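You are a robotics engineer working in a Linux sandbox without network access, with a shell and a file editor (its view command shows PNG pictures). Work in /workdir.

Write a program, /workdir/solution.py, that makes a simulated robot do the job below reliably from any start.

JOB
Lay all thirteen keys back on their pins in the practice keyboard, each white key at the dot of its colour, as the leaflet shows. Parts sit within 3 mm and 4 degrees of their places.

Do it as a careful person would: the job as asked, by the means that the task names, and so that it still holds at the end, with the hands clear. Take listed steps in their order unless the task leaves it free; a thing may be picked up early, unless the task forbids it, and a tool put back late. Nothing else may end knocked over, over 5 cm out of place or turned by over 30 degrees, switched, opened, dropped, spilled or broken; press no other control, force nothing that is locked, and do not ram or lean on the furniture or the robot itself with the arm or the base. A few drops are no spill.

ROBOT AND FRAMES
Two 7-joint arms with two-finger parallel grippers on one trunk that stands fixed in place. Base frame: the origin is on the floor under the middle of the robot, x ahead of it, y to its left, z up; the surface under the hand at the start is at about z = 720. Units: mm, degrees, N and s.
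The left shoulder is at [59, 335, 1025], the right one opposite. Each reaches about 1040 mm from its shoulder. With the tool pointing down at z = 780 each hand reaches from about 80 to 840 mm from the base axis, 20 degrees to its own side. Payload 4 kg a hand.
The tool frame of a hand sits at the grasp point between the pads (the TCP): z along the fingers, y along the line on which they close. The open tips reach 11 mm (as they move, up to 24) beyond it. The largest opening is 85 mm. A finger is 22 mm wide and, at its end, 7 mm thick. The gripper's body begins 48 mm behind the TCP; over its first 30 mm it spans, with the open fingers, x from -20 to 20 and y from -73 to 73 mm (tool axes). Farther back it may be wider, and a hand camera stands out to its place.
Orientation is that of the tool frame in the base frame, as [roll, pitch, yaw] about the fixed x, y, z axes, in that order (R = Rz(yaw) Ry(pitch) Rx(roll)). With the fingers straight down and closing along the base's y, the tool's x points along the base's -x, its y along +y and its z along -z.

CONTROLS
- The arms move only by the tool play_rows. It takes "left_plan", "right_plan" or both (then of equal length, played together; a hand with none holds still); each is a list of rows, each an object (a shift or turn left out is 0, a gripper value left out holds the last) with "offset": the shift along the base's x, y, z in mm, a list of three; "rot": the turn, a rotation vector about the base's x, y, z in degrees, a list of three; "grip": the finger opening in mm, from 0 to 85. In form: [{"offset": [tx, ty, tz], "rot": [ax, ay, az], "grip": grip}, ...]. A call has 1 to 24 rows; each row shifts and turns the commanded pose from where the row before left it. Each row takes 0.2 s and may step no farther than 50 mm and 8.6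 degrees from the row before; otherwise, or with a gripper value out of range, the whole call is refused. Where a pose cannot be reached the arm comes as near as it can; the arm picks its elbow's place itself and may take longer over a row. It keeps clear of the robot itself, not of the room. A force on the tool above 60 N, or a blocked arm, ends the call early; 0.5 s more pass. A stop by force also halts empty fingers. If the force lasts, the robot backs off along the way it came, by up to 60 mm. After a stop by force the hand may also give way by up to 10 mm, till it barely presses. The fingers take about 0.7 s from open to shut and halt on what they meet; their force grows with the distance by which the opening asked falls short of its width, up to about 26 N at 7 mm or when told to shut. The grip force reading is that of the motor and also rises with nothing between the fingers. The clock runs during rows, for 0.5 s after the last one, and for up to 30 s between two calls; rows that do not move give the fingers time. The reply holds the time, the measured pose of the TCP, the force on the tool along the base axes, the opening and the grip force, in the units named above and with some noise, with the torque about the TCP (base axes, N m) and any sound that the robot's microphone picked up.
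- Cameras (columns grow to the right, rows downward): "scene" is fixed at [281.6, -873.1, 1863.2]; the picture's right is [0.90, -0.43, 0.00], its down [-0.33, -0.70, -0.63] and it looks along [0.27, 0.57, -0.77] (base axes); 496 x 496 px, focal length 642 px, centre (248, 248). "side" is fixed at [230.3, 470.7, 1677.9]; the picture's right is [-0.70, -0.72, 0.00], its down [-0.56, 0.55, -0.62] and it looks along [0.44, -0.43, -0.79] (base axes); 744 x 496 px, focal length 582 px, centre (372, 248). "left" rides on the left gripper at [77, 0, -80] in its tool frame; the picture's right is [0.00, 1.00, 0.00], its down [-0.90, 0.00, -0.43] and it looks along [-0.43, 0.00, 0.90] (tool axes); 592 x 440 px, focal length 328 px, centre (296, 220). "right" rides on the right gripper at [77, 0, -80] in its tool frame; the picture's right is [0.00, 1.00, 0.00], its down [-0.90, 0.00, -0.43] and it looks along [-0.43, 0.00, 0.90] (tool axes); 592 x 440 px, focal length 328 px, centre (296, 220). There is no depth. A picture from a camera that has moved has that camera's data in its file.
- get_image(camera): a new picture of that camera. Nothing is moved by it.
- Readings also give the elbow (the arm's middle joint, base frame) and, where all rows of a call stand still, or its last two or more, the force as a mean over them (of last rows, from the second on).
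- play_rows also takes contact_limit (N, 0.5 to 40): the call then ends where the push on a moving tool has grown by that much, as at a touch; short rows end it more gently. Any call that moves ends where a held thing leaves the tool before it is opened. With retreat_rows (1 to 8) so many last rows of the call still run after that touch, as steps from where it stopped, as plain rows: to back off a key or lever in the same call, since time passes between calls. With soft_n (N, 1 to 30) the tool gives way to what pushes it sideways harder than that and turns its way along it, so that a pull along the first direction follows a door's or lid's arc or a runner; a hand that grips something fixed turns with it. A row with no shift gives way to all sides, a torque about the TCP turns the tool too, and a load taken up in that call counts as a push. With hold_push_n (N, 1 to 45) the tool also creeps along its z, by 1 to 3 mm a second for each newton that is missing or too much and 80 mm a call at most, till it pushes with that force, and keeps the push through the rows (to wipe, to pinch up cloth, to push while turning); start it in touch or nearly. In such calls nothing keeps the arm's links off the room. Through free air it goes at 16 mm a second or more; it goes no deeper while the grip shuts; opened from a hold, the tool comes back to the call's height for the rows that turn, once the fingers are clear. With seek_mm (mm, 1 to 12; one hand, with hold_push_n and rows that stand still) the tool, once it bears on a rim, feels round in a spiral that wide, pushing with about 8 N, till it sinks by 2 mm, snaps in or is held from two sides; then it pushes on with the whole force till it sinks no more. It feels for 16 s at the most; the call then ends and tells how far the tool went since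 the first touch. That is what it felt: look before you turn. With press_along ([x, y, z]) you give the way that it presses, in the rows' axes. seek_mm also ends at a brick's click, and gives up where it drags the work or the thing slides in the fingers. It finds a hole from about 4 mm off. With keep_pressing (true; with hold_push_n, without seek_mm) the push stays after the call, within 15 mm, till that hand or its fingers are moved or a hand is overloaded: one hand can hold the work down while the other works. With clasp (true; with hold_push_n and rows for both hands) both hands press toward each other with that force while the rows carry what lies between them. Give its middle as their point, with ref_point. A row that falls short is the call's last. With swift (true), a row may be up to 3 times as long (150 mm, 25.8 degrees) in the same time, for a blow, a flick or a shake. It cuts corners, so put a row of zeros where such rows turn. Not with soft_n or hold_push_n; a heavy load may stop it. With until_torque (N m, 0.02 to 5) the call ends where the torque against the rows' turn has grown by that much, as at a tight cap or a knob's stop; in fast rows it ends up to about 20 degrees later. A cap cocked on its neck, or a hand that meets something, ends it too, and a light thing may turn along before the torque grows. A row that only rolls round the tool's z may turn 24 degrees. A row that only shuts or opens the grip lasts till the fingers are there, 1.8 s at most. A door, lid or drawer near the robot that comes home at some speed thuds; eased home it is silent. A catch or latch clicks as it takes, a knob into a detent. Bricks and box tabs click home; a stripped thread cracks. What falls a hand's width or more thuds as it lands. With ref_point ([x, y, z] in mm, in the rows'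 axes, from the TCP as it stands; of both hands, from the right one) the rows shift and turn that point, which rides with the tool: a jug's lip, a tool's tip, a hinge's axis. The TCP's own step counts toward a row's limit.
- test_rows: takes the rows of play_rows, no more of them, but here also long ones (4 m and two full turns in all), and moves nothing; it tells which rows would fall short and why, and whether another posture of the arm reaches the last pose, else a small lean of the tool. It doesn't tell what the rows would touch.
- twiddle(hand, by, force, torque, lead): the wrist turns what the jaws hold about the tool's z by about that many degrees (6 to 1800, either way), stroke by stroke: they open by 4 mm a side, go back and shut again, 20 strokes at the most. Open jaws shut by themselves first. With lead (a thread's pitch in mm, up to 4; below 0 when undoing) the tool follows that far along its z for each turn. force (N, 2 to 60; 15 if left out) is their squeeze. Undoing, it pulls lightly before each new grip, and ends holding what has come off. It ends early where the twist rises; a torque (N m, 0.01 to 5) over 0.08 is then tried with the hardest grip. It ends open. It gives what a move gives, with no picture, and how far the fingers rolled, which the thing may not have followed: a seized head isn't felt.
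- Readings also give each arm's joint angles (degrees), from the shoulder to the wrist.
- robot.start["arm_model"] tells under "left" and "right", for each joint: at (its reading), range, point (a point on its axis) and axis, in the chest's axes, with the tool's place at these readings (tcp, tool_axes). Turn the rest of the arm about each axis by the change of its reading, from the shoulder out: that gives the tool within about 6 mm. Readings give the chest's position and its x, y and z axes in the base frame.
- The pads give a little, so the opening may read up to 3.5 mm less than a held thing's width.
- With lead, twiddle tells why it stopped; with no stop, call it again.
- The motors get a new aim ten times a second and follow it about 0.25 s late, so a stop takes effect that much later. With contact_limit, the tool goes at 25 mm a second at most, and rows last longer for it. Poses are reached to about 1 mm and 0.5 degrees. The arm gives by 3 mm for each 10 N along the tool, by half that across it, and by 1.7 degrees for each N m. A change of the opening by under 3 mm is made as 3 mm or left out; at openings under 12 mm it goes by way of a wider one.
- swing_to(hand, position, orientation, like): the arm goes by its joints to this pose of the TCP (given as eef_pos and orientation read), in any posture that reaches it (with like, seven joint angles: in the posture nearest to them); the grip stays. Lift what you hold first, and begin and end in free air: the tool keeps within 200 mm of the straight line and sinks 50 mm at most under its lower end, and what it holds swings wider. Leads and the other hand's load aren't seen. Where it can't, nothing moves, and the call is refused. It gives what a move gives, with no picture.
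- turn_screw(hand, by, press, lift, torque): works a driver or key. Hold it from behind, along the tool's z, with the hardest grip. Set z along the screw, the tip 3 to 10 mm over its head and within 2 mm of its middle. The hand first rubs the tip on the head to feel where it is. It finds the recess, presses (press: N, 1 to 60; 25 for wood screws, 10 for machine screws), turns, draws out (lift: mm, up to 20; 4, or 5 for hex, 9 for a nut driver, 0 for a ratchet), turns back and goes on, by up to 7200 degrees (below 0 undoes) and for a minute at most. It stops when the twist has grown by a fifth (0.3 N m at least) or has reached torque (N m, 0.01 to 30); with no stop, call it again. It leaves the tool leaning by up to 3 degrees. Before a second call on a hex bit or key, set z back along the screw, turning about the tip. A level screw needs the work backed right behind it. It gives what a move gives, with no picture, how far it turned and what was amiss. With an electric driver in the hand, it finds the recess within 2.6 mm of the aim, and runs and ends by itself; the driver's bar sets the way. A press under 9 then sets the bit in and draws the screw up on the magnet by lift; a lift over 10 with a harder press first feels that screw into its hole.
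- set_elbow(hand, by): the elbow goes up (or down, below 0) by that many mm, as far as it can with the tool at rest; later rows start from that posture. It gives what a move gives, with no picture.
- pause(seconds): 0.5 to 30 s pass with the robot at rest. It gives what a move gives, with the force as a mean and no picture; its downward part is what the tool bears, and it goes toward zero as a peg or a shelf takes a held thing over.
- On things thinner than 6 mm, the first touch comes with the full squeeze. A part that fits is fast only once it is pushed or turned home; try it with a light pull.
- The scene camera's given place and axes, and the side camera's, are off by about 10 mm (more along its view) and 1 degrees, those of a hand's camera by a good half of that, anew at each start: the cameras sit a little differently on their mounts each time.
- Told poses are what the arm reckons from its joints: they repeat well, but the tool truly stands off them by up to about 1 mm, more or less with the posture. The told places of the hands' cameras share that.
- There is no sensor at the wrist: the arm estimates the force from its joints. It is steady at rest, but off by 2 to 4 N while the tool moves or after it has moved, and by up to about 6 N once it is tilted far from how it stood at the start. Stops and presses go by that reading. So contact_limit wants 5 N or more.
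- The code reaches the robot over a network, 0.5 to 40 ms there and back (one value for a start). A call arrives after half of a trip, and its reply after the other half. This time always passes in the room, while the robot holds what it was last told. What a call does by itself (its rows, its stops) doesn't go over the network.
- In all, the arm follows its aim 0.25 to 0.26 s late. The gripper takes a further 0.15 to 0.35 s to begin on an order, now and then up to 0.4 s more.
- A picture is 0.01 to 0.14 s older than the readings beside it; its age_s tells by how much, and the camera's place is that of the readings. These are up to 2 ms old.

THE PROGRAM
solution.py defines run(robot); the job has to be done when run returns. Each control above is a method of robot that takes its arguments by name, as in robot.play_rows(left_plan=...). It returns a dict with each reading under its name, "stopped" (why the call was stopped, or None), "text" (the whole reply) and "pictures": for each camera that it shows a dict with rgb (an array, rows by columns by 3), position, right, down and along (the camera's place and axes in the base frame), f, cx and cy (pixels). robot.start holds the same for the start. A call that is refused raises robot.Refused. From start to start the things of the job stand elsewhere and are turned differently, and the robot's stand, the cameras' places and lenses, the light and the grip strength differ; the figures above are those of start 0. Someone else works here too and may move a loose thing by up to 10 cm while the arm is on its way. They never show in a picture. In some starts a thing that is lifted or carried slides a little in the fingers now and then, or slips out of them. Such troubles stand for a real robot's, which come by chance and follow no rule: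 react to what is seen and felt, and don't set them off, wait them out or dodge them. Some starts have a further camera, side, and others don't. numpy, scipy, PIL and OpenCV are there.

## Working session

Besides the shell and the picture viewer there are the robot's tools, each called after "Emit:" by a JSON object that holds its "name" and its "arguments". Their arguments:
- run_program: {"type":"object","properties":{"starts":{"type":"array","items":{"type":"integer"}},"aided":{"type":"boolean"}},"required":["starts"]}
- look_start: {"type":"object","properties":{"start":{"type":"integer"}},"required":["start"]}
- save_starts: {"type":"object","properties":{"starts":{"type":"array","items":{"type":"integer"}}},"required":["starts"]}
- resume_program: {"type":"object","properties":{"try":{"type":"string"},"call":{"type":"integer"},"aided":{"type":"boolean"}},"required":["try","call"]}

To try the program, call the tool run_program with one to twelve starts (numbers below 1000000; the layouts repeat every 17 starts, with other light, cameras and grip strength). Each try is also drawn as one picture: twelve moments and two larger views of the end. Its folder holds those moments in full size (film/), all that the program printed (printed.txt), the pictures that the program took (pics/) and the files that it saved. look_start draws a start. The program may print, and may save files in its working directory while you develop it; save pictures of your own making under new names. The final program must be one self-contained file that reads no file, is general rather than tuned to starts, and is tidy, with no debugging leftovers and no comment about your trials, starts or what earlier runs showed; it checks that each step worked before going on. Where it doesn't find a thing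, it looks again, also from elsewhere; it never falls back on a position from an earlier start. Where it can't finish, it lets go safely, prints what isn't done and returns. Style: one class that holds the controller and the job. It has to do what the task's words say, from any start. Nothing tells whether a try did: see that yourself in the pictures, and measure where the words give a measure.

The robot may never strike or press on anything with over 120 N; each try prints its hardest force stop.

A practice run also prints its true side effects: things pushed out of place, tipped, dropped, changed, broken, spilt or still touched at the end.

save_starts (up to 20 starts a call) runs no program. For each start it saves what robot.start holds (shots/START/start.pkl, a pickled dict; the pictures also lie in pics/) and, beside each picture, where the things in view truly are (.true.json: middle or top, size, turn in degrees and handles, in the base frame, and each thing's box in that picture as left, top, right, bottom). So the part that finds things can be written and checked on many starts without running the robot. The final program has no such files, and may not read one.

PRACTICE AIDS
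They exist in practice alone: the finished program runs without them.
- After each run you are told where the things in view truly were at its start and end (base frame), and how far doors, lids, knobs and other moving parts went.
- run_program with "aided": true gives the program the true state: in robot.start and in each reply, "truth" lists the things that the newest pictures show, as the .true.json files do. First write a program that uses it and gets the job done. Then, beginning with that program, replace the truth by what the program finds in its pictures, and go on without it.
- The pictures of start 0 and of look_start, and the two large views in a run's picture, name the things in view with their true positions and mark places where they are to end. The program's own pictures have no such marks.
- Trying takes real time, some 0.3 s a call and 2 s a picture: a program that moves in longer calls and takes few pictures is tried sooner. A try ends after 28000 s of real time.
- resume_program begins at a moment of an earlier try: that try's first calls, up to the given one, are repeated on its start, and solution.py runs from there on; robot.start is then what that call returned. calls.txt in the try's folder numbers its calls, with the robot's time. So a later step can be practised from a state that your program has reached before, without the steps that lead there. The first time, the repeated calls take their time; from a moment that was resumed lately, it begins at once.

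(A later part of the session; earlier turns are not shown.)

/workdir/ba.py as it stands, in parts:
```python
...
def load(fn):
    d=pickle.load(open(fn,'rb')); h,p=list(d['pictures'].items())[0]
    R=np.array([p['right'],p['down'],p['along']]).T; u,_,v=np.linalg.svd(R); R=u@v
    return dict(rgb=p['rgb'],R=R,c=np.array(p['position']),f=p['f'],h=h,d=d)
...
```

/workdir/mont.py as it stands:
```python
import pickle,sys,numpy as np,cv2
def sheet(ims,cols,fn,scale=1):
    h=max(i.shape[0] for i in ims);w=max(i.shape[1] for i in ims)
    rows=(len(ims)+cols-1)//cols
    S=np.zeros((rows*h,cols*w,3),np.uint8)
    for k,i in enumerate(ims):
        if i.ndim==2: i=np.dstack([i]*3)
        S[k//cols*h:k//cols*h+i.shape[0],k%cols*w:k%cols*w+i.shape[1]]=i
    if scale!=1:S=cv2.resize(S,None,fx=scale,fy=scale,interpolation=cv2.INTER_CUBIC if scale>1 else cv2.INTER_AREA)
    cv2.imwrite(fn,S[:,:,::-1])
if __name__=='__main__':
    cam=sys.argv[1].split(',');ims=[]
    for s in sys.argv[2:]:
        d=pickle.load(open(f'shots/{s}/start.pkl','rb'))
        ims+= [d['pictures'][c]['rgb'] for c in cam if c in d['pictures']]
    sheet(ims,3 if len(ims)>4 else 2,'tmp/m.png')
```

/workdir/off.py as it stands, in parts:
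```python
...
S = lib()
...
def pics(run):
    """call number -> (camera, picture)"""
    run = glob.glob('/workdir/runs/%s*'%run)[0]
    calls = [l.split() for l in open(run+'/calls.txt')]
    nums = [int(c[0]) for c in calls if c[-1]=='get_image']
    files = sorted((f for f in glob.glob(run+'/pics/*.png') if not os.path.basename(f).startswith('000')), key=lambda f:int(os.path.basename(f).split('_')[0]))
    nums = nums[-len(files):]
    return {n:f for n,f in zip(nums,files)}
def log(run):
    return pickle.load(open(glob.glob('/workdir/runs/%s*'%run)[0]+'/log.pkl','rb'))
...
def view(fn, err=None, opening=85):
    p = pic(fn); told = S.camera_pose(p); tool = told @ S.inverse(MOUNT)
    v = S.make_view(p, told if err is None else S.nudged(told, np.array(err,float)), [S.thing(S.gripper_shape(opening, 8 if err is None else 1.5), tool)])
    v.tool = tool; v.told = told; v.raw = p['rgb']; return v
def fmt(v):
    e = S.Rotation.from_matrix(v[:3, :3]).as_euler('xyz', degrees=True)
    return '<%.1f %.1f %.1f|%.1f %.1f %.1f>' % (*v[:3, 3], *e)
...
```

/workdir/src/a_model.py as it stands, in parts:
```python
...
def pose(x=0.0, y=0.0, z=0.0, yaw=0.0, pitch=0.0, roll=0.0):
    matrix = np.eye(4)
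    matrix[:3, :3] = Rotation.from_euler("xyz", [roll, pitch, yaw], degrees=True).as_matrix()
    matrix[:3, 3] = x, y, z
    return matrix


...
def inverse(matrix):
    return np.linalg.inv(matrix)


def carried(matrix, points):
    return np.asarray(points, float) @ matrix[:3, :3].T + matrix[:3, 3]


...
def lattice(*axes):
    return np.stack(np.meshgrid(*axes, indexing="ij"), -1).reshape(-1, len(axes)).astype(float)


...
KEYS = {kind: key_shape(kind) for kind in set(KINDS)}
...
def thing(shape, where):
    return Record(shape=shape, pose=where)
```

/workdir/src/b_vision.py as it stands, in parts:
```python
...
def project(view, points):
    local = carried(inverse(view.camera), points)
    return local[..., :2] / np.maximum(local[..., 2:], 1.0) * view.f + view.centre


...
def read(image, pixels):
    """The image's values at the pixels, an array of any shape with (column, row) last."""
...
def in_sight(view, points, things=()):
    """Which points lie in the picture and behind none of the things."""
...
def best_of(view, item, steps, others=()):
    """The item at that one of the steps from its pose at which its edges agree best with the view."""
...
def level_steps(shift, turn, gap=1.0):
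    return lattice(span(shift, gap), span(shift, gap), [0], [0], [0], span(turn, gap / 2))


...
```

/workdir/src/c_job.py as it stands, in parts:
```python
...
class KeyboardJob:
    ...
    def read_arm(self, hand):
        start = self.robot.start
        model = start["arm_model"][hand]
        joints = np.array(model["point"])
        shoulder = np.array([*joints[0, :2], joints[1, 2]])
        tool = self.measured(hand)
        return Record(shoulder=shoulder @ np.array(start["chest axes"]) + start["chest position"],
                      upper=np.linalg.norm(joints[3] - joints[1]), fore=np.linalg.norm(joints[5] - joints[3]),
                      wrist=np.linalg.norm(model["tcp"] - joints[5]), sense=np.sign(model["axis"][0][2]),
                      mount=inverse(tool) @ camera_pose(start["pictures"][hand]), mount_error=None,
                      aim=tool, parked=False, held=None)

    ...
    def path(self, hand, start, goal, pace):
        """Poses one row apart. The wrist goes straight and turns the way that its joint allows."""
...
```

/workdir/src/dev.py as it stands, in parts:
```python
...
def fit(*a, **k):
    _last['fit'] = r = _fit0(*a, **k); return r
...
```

```bash
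cd /workdir && cut -c1-200 runs/008_start0/printed.txt | head -120 | grep -v "^#.*fill("
```

```text
#2 t9 swing(left, <396.1 438.9 1003.1|180.0 -10.0 15.0>) -> True 
#4 t18 swing(right, <396.1 -438.9 1003.1|180.0 -10.0 -15.0>) -> True 
#10 t26 frame_in(view10, <654.0 -44.0 720.0|0.0 0.0 -6.0>) -> <651.6 -46.0 725.3|-0.1 -0.3 -6.2> s=0.89 n=405
#10 t26 locate_frame(right, [650. -24. 720.]) -> True <651.6 -46.0 720.0|0.0 0.0 -6.2>
#20 t42 calibrate(right) -> True [ 2.54 -5.07  4.22 -0.36 -0.58 -0.29] <653.4 -43.9 721.0|0.0 0.0 -5.9>
#32 t71 swing(left, <640.1 -14.1 911.0|180.0 -25.0 -67.2>) -> True 
#36 t76 calibrate(left) -> True [-0.96  5.32  2.32  0.38 -0.54  0.35] <652.6 -42.1 718.9|0.0 0.0 -6.0>
#47 t107 survey() -> None D(676,-376,-4) black(673,-411,-5) black(745,-277,-4) black(706,298,-5) black(721,147,-4) low C(754,334,-2) high C(680,-317,-2) E(664,100,-6) A(724,-224,-6) G(697,256,-5) B(64
#47 t107 plan_pick(low C<768.3 338.3 718.9|-0.0 0.0 -2.1> s=1.00 n=115, {}) -> plan(left c=3.3 tip=[44.  0.  9.] 180.0 -15.0 0.0>) 
#54 t127 pick(low C<768.5 338.8 718.9|-0.0 0.0 -2.1> s=1.00 n=115, plan(left c=3.3 tip=[44.  0.  9.] 180.0 -15.0 0.0>)) -> True s=1.00 n=97 w=12.7 q=[8.3, 62.2, 27.6, 47.6, -29.5, 60.4, 16.4]
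#56 t130 check_hold(left, view56) -> [-0.57  0.4  -1.08 -0.   -0.3  -0.12] s=1.00 n=55 w=12.7 F=[0.3, -0.8, -0.1]
#56 t130 frame_in(view56, <652.6 -42.1 718.9|0.0 0.0 -6.0>) -> <652.2 -42.2 718.9|-0.0 0.0 -6.1> s=0.89 n=105
#56 t130 drop_height(0, <38.5 -0.4 32.4|-180.0 -14.9 0.1>) -> 1.00 
#59 t134 check_hold(left, view59) -> [-0.06  0.04  0.14 -0.   -0.2  -0.02] s=0.96 n=55 w=12.7 F=[-0.1, -0.8, 2.5]
#61 t138 lay(left, 0) -> True 
#63 t140 frame_in(view63, <652.2 -42.2 718.9|-0.0 0.0 -6.1>) -> <652.8 -42.2 718.9|0.0 0.0 -6.0> s=0.88 n=395
#63 t140 seat_error(view63, 0) -> [ 0.66  0.2   1.54  0.08 -0.13 -0.25] s=1.00 n=108
#63 t140 plan_pick(black<773.1 457.2 718.9|0.0 -0.0 -24.6> s=0.79 n=68, {}) -> plan(left c=13.6 tip=[16.  0.  9.] 180.0 -15.0 0.0>) 
#65 t146 pick(black<773.1 457.2 718.9|0.0 -0.0 -24.6> s=0.79 n=68, plan(left c=13.6 tip=[16.  0.  9.] 180.0 -15.0 0.0>)) -> False s=0.26 n=88 w=24.4 q=[-7.8, 61.0, 17.3, 46.3, -27.4, 64.4, 49.4]
#74 t167 survey() -> None D(676,-376,-4) black(744,-276,-5) black(673,-411,-5) black(721,147,-4) black(706,298,-5) black(769,471,-32) A(724,-224,-6) high C(680,-317,-2) E(665,100,-6) G(698,256,-5) F(6
#74 t167 plan_pick(black<777.9 466.0 718.9|-0.0 -0.0 -32.0> s=1.00 n=79, {}) -> plan(left c=13.6 tip=[16.  0.  9.] 180.0 -15.0 0.0>) 
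   STOP #81 stopped in row 7 (left hand): the held thing left the tool; the commanded pose is now the measured one
#81 t187 move(left, <785.7 460.2 832.5|-180.0 -15.0 -32.1>) -> False at <785.7 460.8 831.6|179.9 -15.0 -32.1> q=[-8.4, 64.1, 21.3, 42.0, -33.0, 68.2, 59.1] F=[0.9, -1.0, 0.7]
#81 t187 pick(black<777.3 465.4 718.9|0.0 -0.0 -32.1> s=1.00 n=79, plan(left c=13.6 tip=[16.  0.  9.] 180.0 -15.0 0.0>)) -> False s=1.00 n=88 w=0.0 q=[-8.4, 64.1, 21.3, 42.0, -33.0, 68.2, 59.1]
#112 t265 survey() -> None black(673,-408,-4) black(707,299,-5) black(721,147,-4) black(744,-275,-4) A(724,-224,-6) E(665,100,-6) high C(680,-317,-2) G(698,256,-5) D(675,-375,-4) B(647,201,0) F(666,-4
#112 t265 plan_pick(black<717.0 298.1 718.9|0.0 -0.0 -4.9> s=1.00 n=75, {}) -> plan(left c=13.6 tip=[16.  0.  9.] 180.0 -15.0 0.0>) 
#119 t281 pick(black<716.0 297.4 718.9|-0.0 -0.0 -5.0> s=1.00 n=75, plan(left c=13.6 tip=[16.  0.  9.] 180.0 -15.0 0.0>)) -> True s=1.00 n=88 w=12.0 q=[18.2, 51.7, 31.1, 73.9, -34.6, 47.6, 25.2]
#121 t284 check_hold(left, view121) -> [-1.16  0.34  0.23 -0.    0.04 -0.1 ] s=0.95 n=57 w=12.0 F=[-0.3, -0.6, -0.1]
#121 t284 frame_in(view121, <652.8 -42.2 718.9|0.0 0.0 -6.0>) -> <652.2 -42.2 718.9|0.0 0.0 -6.2> s=0.91 n=126
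#121 t284 drop_height(1, <11.2 -0.3 31.9|-180.0 -15.4 0.1>) -> 13.16 
#124 t287 check_hold(left, view124) -> [-0.01  0.04  0.15 -0.01 -0.03 -0.02] s=1.00 n=57 w=12.0 F=[1.9, -0.2, 1.1]
#126 t290 lay(left, 1) -> True 
#128 t293 frame_in(view128, <652.2 -42.2 718.9|0.0 0.0 -6.2>) -> <652.7 -42.4 718.9|0.0 0.0 -6.0> s=0.88 n=412
#128 t293 seat_error(view128, 1) -> [ 0.74 -0.06  1.25  0.07 -0.16 -0.03] s=1.00 n=72
#128 t293 plan_pick(D<689.1 -375.6 718.9|0.0 0.0 -4.2> s=1.00 n=115, {}) -> plan(right c=16.1 tip=[48.  0.  9.] 180.0 -15.0 0.0>) 
#131 t307 swing(left, <396.1 438.9 1002.1|180.0 -10.0 15.0>) -> True 
#137 t319 pick(D<689.9 -376.8 718.9|0.0 0.0 -4.1> s=1.00 n=115, plan(right c=16.1 tip=[48.  0.  9.] 180.0 -15.0 0.0>)) -> True s=1.00 n=93 w=12.7 q=[6.9, 51.5, 22.8, 71.3, -25.0, 46.5, 16.6]
#139 t322 check_hold(right, view139) -> [-0.42 -0.4   0.47  0.   -0.13  0.05] s=0.90 n=38 w=12.7 F=[0.2, 0.3, -1.7]
#139 t322 frame_in(view139, <652.7 -42.4 718.9|0.0 0.0 -6.0>) -> <653.3 -44.4 718.9|-0.0 0.0 -6.4> s=0.83 n=142
#139 t322 drop_height(2, <42.4 0.4 31.2|180.0 -15.0 -0.1>) -> 13.84 
#142 t326 check_hold(right, view142) -> [ 0.01 -0.    0.49  0.   -0.13  0.17] s=1.00 n=39 w=12.7 F=[-2.8, 2.0, 3.7]
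#144 t329 lay(right, 2) -> True 
#146 t332 frame_in(view146, <653.3 -44.4 718.9|-0.0 0.0 -6.4>) -> <653.7 -43.9 718.9|-0.0 0.0 -5.7> s=0.78 n=435
#146 t332 seat_error(view146, 2) -> [ 0.57 -0.37  3.81  0.12  0.01 -0.24] s=0.99 n=102
#146 t332 plan_pick(black<730.9 146.4 718.9|0.0 -0.0 -4.5> s=1.00 n=76, {}) -> plan(left c=14.2 tip=[24.  0.  9.] 180.0 -15.0 0.0>) 
#153 t350 pick(black<730.5 146.4 718.9|-0.0 -0.0 -4.4> s=1.00 n=76, plan(left c=14.2 tip=[24.  0.  9.] 180.0 -15.0 0.0>)) -> True s=1.00 n=88 w=12.0 q=[14.1, 56.1, -5.1, 58.2, 9.2, 51.4, -16.7]
#155 t352 check_hold(left, view155) -> [-1.1   0.32  0.17 -0.    0.54  0.15] s=0.75 n=53 w=12.0 F=[0.6, -0.8, -0.6]
#155 t352 frame_in(view155, <653.7 -43.9 718.9|-0.0 0.0 -5.7>) -> <652.3 -41.2 718.9|-0.0 0.0 -6.5> s=0.85 n=159
#155 t352 drop_height(3, <19.2 -0.3 32.1|-180.0 -15.5 -0.1>) -> 13.03 
#158 t356 check_hold(left, view158) -> [ 0.02  0.03  0.06 -0.   -0.01  0.07] s=1.00 n=53 w=12.0 F=[-3.4, 0.3, 1.8]
#160 t359 lay(left, 3) -> True 
#162 t362 frame_in(view162, <652.3 -41.2 718.9|-0.0 0.0 -6.5>) -> <652.7 -42.0 718.9|-0.0 0.0 -6.0> s=0.85 n=437
#162 t362 seat_error(view162, 3) -> [ 0.76  0.08  0.98 -0.18  0.   -0.35] s=1.00 n=75
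#162 t362 plan_pick(E<678.9 93.8 718.9|0.0 -0.0 -5.6> s=1.00 n=115, {}) -> plan(left c=22.1 tip=[48.  0. 12.] 180.0 -10.0 0.0>) 
#168 t374 pick(E<677.6 94.2 718.9|0.0 0.0 -5.7> s=1.00 n=115, plan(left c=22.1 tip=[48.  0. 12.] 180.0 -10.0 0.0>)) -> True s=1.00 n=108 w=12.7 q=[19.4, 58.1, -3.9, 51.9, 6.8, 60.7, -18.4]
#170 t376 check_hold(left, view170) -> [-0.91  0.41  0.32 -0.    0.02  0.07] s=0.93 n=55 w=12.7 F=[0.8, -1.2, -0.6]
#170 t376 frame_in(view170, <652.7 -42.0 718.9|-0.0 0.0 -6.0>) -> <652.5 -41.5 719.0|-0.0 0.0 -6.4> s=0.92 n=182
#170 t376 drop_height(4, <44.8 -0.4 34.9|-180.0 -10.1 -0.1>) -> 9.63 
#173 t380 check_hold(left, view173) -> [ 0.1   0.    0.48 -0.    0.2  -0.03] s=1.00 n=55 w=12.7 F=[-2.7, 0.2, 0.5]
#175 t383 lay(left, 4) -> True 
#177 t386 frame_in(view177, <652.5 -41.5 719.0|-0.0 0.0 -6.4>) -> <652.8 -42.0 718.9|-0.0 0.0 -6.0> s=0.94 n=448
#177 t386 seat_error(view177, 4) -> [ 0.62 -0.15  0.99 -0.17 -0.18 -0.19] s=1.00 n=111
#177 t386 plan_pick(F<681.0 -464.8 718.9|0.0 -0.0 -13.5> s=1.00 n=110, {}) -> plan(right c=16.1 tip=[48.  0.  9.] 180.0 -15.0 0.0>) 
#184 t403 pick(F<680.4 -466.2 718.9|0.0 -0.0 -13.5> s=1.00 n=110, plan(right c=16.1 tip=[48.  0.  9.] 180.0 -15.0 0.0>)) -> True s=1.00 n=93 w=12.0 q=[1.8, 52.8, 29.4, 70.6, -31.5, 48.6, 19.1]
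#186 t407 check_hold(right, view186) -> [-0.14 -0.53  3.4   0.    1.48  0.04] s=0.81 n=38 w=12.0 F=[2.4, 1.5, 0.6]
#186 t407 frame_in(view186, <652.8 -42.0 718.9|-0.0 0.0 -6.0>) -> <653.5 -41.9 719.0|-0.0 0.0 -6.7> s=0.64 n=209
#186 t407 drop_height(5, <42.3 0.5 28.0|180.0 -16.3 -0.0>) -> 17.10 
#189 t411 check_hold(right, view189) -> [ 0.05 -0.04  0.14  0.   -0.06  0.52] s=1.00 n=39 w=12.0 F=[-2.0, -0.2, 4.0]
#191 t414 lay(right, 5) -> True 
#193 t417 frame_in(view193, <653.5 -41.9 719.0|-0.0 0.0 -6.7>) -> <654.5 -43.0 719.0|0.0 0.0 -6.0> s=0.73 n=471
#193 t417 seat_error(view193, 5) -> [-0.1  -0.82  3.67 -0.09 -0.05 -0.1 ] s=1.00 n=119
#193 t417 plan_pick(black<753.8 -275.3 718.9|0.0 -0.0 -4.4> s=1.00 n=73, {}) -> plan(right c=13.9 tip=[20.  0.  9.] 180.0 -15.0 0.0>) 
#199 t429 pick(black<754.0 -277.6 718.9|0.0 -0.0 -4.5> s=1.00 n=73, plan(right c=13.9 tip=[20.  0.  9.] 180.0 -15.0 0.0>)) -> True s=1.00 n=88 w=12.0 q=[18.1, 57.4, 30.5, 60.3, -28.8, 53.8, 6.3]
#201 t432 check_hold(right, view201) -> [ 0.03 -0.53  2.94  0.    1.2   0.23] s=0.78 n=55 w=12.0 F=[0.9, -0.7, -1.6]
#201 t432 frame_in(view201, <654.5 -43.0 719.0|0.0 0.0 -6.0>) -> <653.9 -41.4 719.0|0.0 0.0 -6.7> s=0.60 n=240
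#201 t432 drop_height(6, <14.2 0.5 28.5|-180.0 -16.1 -0.2>) -> 16.61 
#204 t436 check_hold(right, view204) -> [-0.01  0.09  0.09 -0.01 -0.09  0.25] s=1.00 n=55 w=12.0 F=[0.0, -2.6, 3.0]
#206 t439 lay(right, 6) -> True 
#208 t441 frame_in(view208, <653.9 -41.4 719.0|0.0 0.0 -6.7>) -> <654.5 -43.2 719.0|0.0 -0.0 -6.0> s=0.75 n=485
#208 t441 seat_error(view208, 6) -> [ 0.05 -0.65  2.95  0.01 -0.41  0.02] s=0.93 n=88
#208 t441 plan_pick(G<712.2 256.2 718.9|-0.0 -0.0 -4.5> s=1.00 n=112, {}) -> plan(left c=16.6 tip=[48.  0. 10.] 180.0 -20.0 0.0>) 
#215 t459 pick(G<711.0 256.7 718.9|-0.0 -0.0 -4.5> s=1.00 n=112, plan(left c=16.6 tip=[48.  0. 10.] 180.0 -20.0 0.0>)) -> True s=1.00 n=91 w=12.0 q=[6.5, 50.6, -0.1, 72.0, 1.8, 37.5, -3.2]
#217 t462 check_hold(left, view217) -> [-0.83  0.37  0.05  0.   -0.    0.09] s=0.91 n=49 w=12.0 F=[-0.2, -1.3, -0.4]
#217 t462 frame_in(view217, <654.5 -43.2 719.0|0.0 -0.0 -6.0>) -> <652.8 -41.7 719.0|0.0 -0.0 -6.3> s=0.93 n=195
#217 t462 drop_height(7, <40.9 -0.4 31.3|180.0 -20.0 -0.1>) -> 14.04 
#220 t466 check_hold(left, view220) -> [ 0.01 -0.02  0.03 -0.01 -0.03 -0.  ] s=1.00 n=49 w=12.0 F=[-1.6, -0.5, 0.4]
#222 t469 lay(left, 7) -> True 
#224 t471 frame_in(view224, <652.8 -41.7 719.0|0.0 -0.0 -6.3>) -> <653.1 -41.9 719.0|0.0 -0.0 -6.1> s=0.92 n=487
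#224 t471 seat_error(view224, 7) -> [ 0.16 -0.07  1.31 -0.16 -0.12 -0.27] s=0.99 n=120
#224 t471 plan_pick(black<683.3 -409.1 718.9|0.0 -0.0 -4.4> s=0.90 n=79, {}) -> plan(right c=14.2 tip=[24.  0.  9.] 180.0 -15.0 0.0>) 
#231 t488 pick(black<682.5 -411.2 718.9|0.0 -0.0 -4.5> s=0.90 n=79, plan(right c=14.2 tip=[24.  0.  9.] 180.0 -15.0 0.0>)) -> True s=1.00 n=85 w=12.0 q=[9.9, 50.1, 33.4, 78.9, -37.6, 46.3, 29.6]
#233 t491 check_hold(right, view233) -> [ 0.36 -0.38  3.49 -0.01 -0.24  0.05] s=0.97 n=55 w=12.0 F=[0.0, 0.7, -0.1]
#233 t491 frame_in(view233, <653.1 -41.9 719.0|0.0 -0.0 -6.1>) -> <654.1 -41.6 719.0|0.0 -0.0 -6.4> s=0.61 n=258
#233 t491 drop_height(8, <17.6 0.4 28.1|-180.0 -14.7 -0.1>) -> 18.22 
#236 t495 check_hold(right, view236) -> [ 0.02 -0.06  0.05 -0.01  0.02  0.09] s=1.00 n=55 w=12.0 F=[0.8, -1.6, 1.3]
#238 t499 lay(right, 8) -> True 
#240 t501 frame_in(view240, <654.1 -41.6 719.0|0.0 -0.0 -6.4>) -> <654.6 -43.5 719.0|0.0 -0.0 -6.0> s=0.77 n=511
#240 t501 seat_error(view240, 8) -> [ 0.06 -0.29  3.21 -0.02 -0.31 -0.06] s=1.00 n=76
#240 t501 plan_pick(A<737.8 -226.9 718.9|0.0 -0.0 -5.8> s=1.00 n=115, {}) -> plan(right c=16.1 tip=[48.  0.  9.] 180.0 -15.0 0.0>) 
   STOP #246 stopped in row 6 (right hand): the held thing left the tool; the commanded pose is now the measured one
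#246 t514 move(right, <779.6 -232.0 832.5|-180.0 -15.0 -5.7>) -> False at <779.6 -231.9 832.9|-179.9 -15.0 -5.6> q=[23.4, 60.9, 37.3, 54.8, -34.3, 58.2, 2.5] F=[1.3, 1.0, -1.9]
#246 t514 pick(A<737.9 -227.8 718.9|0.0 -0.0 -5.7> s=1.00 n=115, plan(right c=16.1 tip=[48.  0.  9.] 180.0 -15.0 0.0>)) -> False s=0.99 n=93 w=0.0 q=[23.4, 60.9, 37.3, 54.8, -34.3, 58.2, 2.5]
#269 t572 swing(right, <447.9 -466.8 982.8|180.0 -25.0 -19.4>) -> True 
#280 t590 survey() -> None B(647,201,0) A(732,-227,-6) high C(680,-316,-2)
#280 t590 plan_pick(A<745.4 -230.0 718.9|-0.0 -0.0 -5.5> s=1.00 n=107, {}) -> plan(right c=16.1 tip=[48.  0.  9.] 180.0 -15.0 0.0>) 
#287 t606 pick(A<743.6 -229.6 718.9|-0.0 -0.0 -5.6> s=1.00 n=107, plan(right c=16.1 tip=[48.  0.  9.] 180.0 -15.0 0.0>)) -> True s=1.00 n=93 w=12.0 q=[8.3, 58.7, -1.9, 52.2, 6.8, 54.7, -18.1]
#289 t608 check_hold(right, view289) -> [-0.32 -0.37  0.45  0.   -0.12 -0.11] s=0.94 n=38 w=12.0 F=[1.0, 0.2, -0.7]
#289 t608 frame_in(view289, <654.6 -43.5 719.0|0.0 -0.0 -6.0>) -> <653.8 -42.2 719.0|0.0 -0.0 -6.1> s=0.61 n=243
#289 t608 drop_height(9, <42.2 0.4 31.0|180.0 -15.0 0.1>) -> 14.03 
#292 t612 check_hold(right, view292) -> [-0.04  0.01  0.38  0.   -0.1   0.24] s=1.00 n=38 w=12.0 F=[0.6, -1.4, 3.0]
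#294 t615 lay(right, 9) -> True 
```

View /workdir/runs/008_start0/film.png

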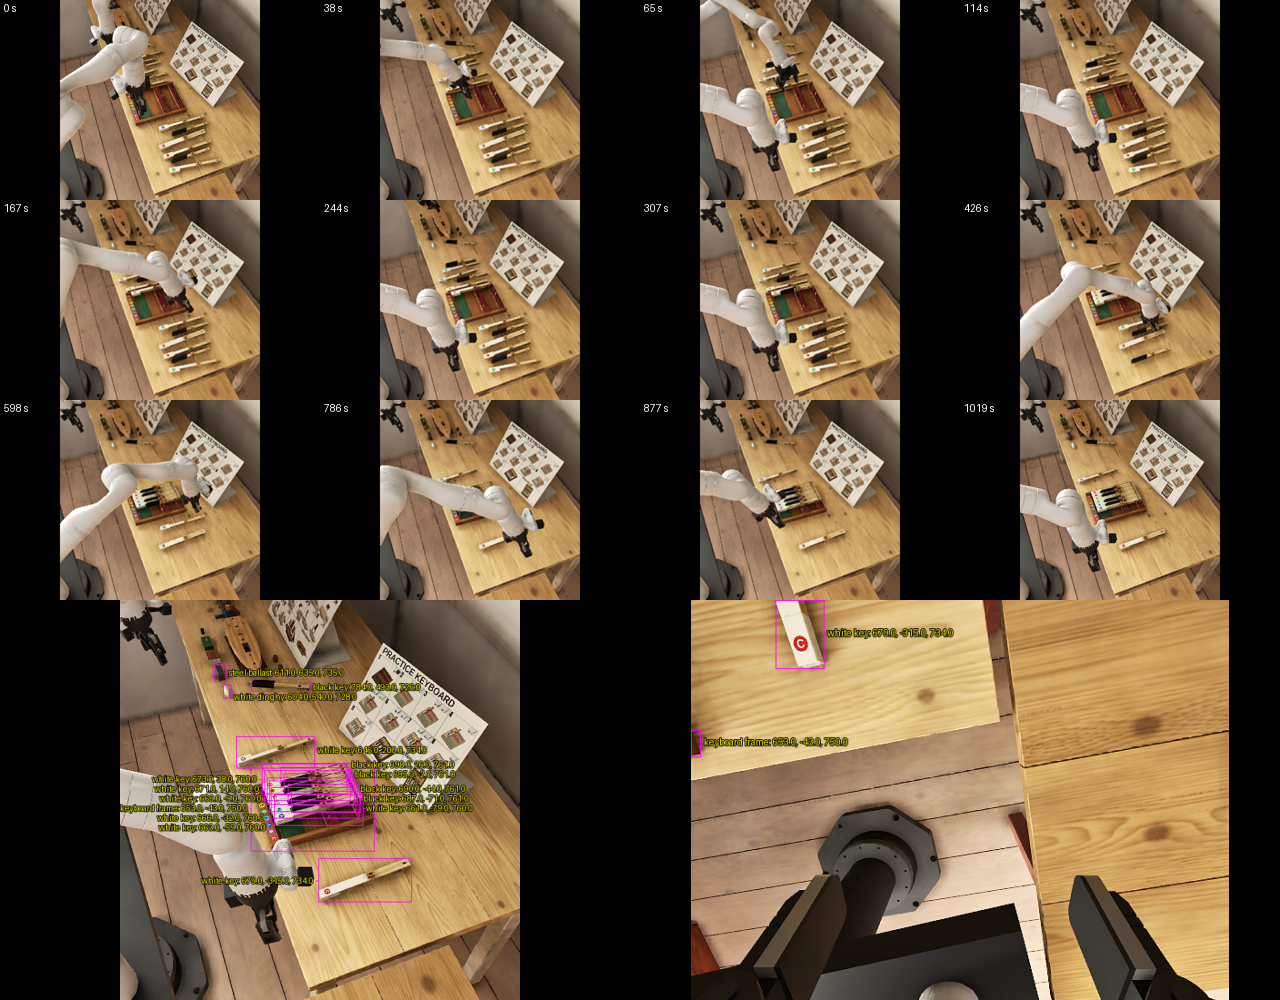

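```bash
cd /workdir && cat > tmp/t6.py <<'E'
import sys,time; sys.path.insert(0,'/workdir')
from off import *
from mont import sheet
P = pics('008')
errL=[-0.96,5.32,2.32,0.38,-0.54,0.35]
ims=[]
for n in P:
    if (81<n<113 or 296<n<330) and 'left' in P[n]:
        v=view(P[n],errL)
        if S.in_sight(v,np.array([[784,493,726.]]))[0]:
            print(n,fmt(v.tool))
            c=S.project(v,np.array([784,493,726.])).astype(int)
            im=np.pad(v.raw,((130,130),(130,130),(0,0)))[c[1]:c[1]+260,c[0]+30:c[0]+230]
            ims.append(cv2.resize(im,None,fx=2,fy=2,interpolation=cv2.INTER_CUBIC))
Image.fromarray(np.hstack(ims[:4])).save('tmp/a.png')
L=log('008')
for i in range(76,84): print(i,L[i][0],{k:v for k,v in L[i][2].items() if k in('time','left_eef_pos','left_gripper_width','stopped','left_grip_force')})
E
python3 tmp/t6.py
```

```text
83 <610.0 225.1 983.9|179.7 -25.2 -10.7>
85 <630.9 414.1 984.0|179.9 -25.3 8.6>
95 <760.8 411.1 984.7|179.6 -25.2 6.9>
97 <736.3 182.6 984.3|-179.9 -25.2 -12.1>
99 <542.1 421.9 984.8|179.7 -25.1 11.0>
103 <649.7 566.2 984.0|179.7 -25.2 21.8>
301 <611.3 223.5 984.3|180.0 -25.4 -11.0>
303 <633.0 412.8 983.9|179.7 -25.2 8.2>
305 <763.1 409.8 984.1|180.0 -25.1 6.6>
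307 <737.7 180.8 984.5|179.9 -25.2 -12.3>
323 <543.6 420.2 985.2|179.9 -24.7 11.0>
327 <651.7 564.7 985.5|179.8 -25.1 21.4>
329 <611.1 223.3 985.8|179.9 -25.3 -10.9>Traceback (most recent call last):
  File "/workdir/tmp/t6.py", line 16, in <module>
    L=log('008')
  File "/workdir/off.py", line 20, in log
    return pickle.load(open(glob.glob('/workdir/runs/%s*'%run)[0]+'/log.pkl','rb'))
                       ~~~~^^^^^^^^^^^^^^^^^^^^^^^^^^^^^^^^^^^^^^^^^^^^^^^^^^^^^^^
FileNotFoundError: [Errno 2] No such file or directory: '/workdir/runs/008_start0/log.pkl'
```

View /workdir/tmp/a.png

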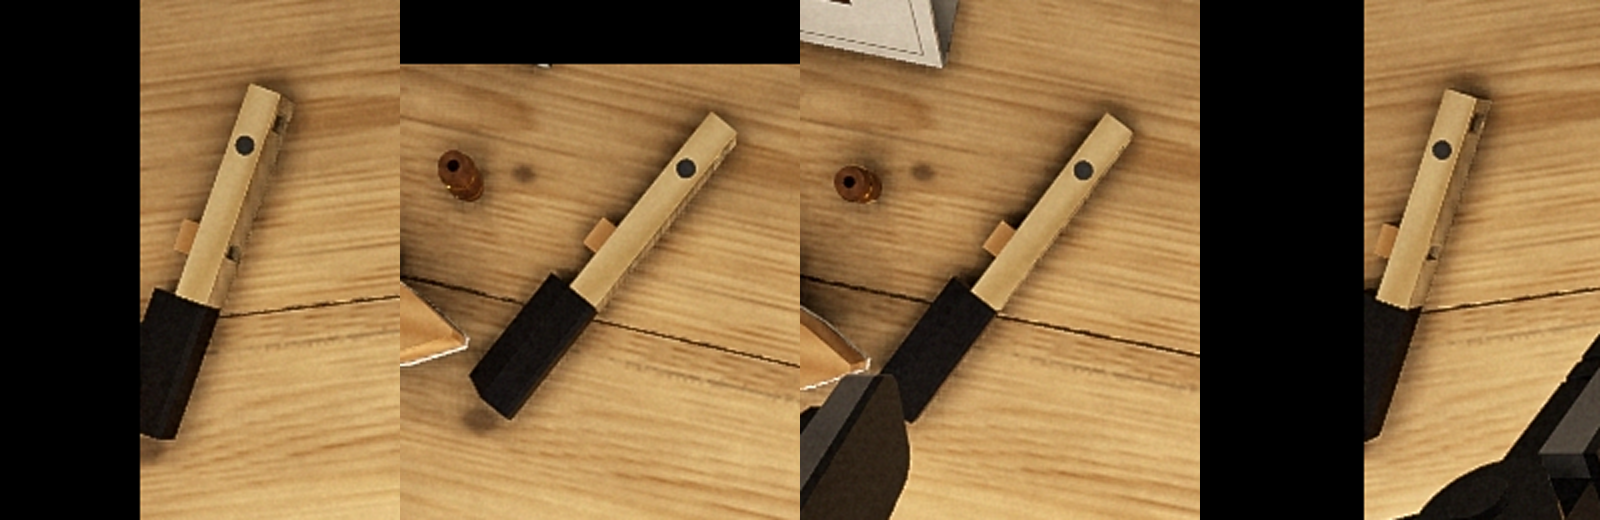

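```bash
cd /workdir
cat > tmp/t7.py <<'E'
import sys,time; sys.path.insert(0,'/workdir')
from off import *
P = pics('008')
errL=[-0.96,5.32,2.32,0.38,-0.54,0.35]; errR=[2.54,-5.07,4.22,-0.36,-0.58,-0.29]
def rect(v,T,xs,ys,plane):
    g=S.lattice(ys[::-1],xs)
    pts=plane(g[:,1],g[:,0]).reshape(len(ys),len(xs),3)
    im=S.read(v.raw,S.project(v,S.carried(T,pts))).astype(np.uint8).copy()
    for x in range(-140,121,20):
        c=int((x-xs[0])/(xs[1]-xs[0])); cv2.line(im,(c,0),(c,10),(0,0,255),1); cv2.putText(im,str(x),(c-10,22),0,0.4,(0,0,255))
    for y in range(-10,40,10):
        r=int((ys[-1]-y)/(xs[1]-xs[0])); cv2.line(im,(0,r),(15,r),(0,0,255),1); cv2.putText(im,str(y),(16,r+4),0,0.4,(0,0,255))
    return im
xs=np.arange(-150,125,0.2); ys=np.arange(-14,40,0.2)
ims=[]
v=view(P[95],errL)
T=S.pose(784,493,731,-31)@S.pose(10,-15.5,0)
ims.append(rect(v,T,xs,ys,lambda x,y:np.c_[x,y,0*x]))
# white keys' sides, in pick views
for n,err,T in ((51,errL,None),):
    pass
import itertools
keys=[('A',S.pose(737.8,-226.9,719,-5.8),errR),('B',S.pose(661,206,719,0),errL),('high C',S.pose(694.3,-316.6,720,-2.2),errR)]
for kind,T,err in keys:
    best=None
    for n in P:
        if ('right' in P[n])!=(err is errR) or 'sc' in P[n][-10:] or 'side' in P[n][-10:] or n>240: continue
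        p=json.load(open(P[n][:-4]+'.json')); e=S.carried(S.inverse(T),p['position'])
        if abs(e[1])/np.linalg.norm(e)<0.4: continue
        v=view(P[n],err,20)
        if S.in_sight(v,S.carried(T,[[-130,0,10],[100,0,10]])).all():
            q=abs(e[1])/np.linalg.norm(e)**2
            if best is None or q>best[0]: best=(q,n,v,np.sign(e[1]))
    if best:
        _,n,v,s=best; k=S.fit(v,S.best_of(v,S.thing(S.KEYS[kind],T),S.level_steps(6,2)),S.ON_TABLE); print(kind,n,k.score,s)
        ims.append(rect(v,k.pose,xs,ys,lambda x,y:np.c_[x,0*x+s*S.KEYS[kind].half,y]))
Image.fromarray(np.vstack(ims)).save('tmp/a.png')
E
python3 tmp/t7.py
```

```text
A 10 0.8833591684341623 1.0
B 99 1.0 1.0
```

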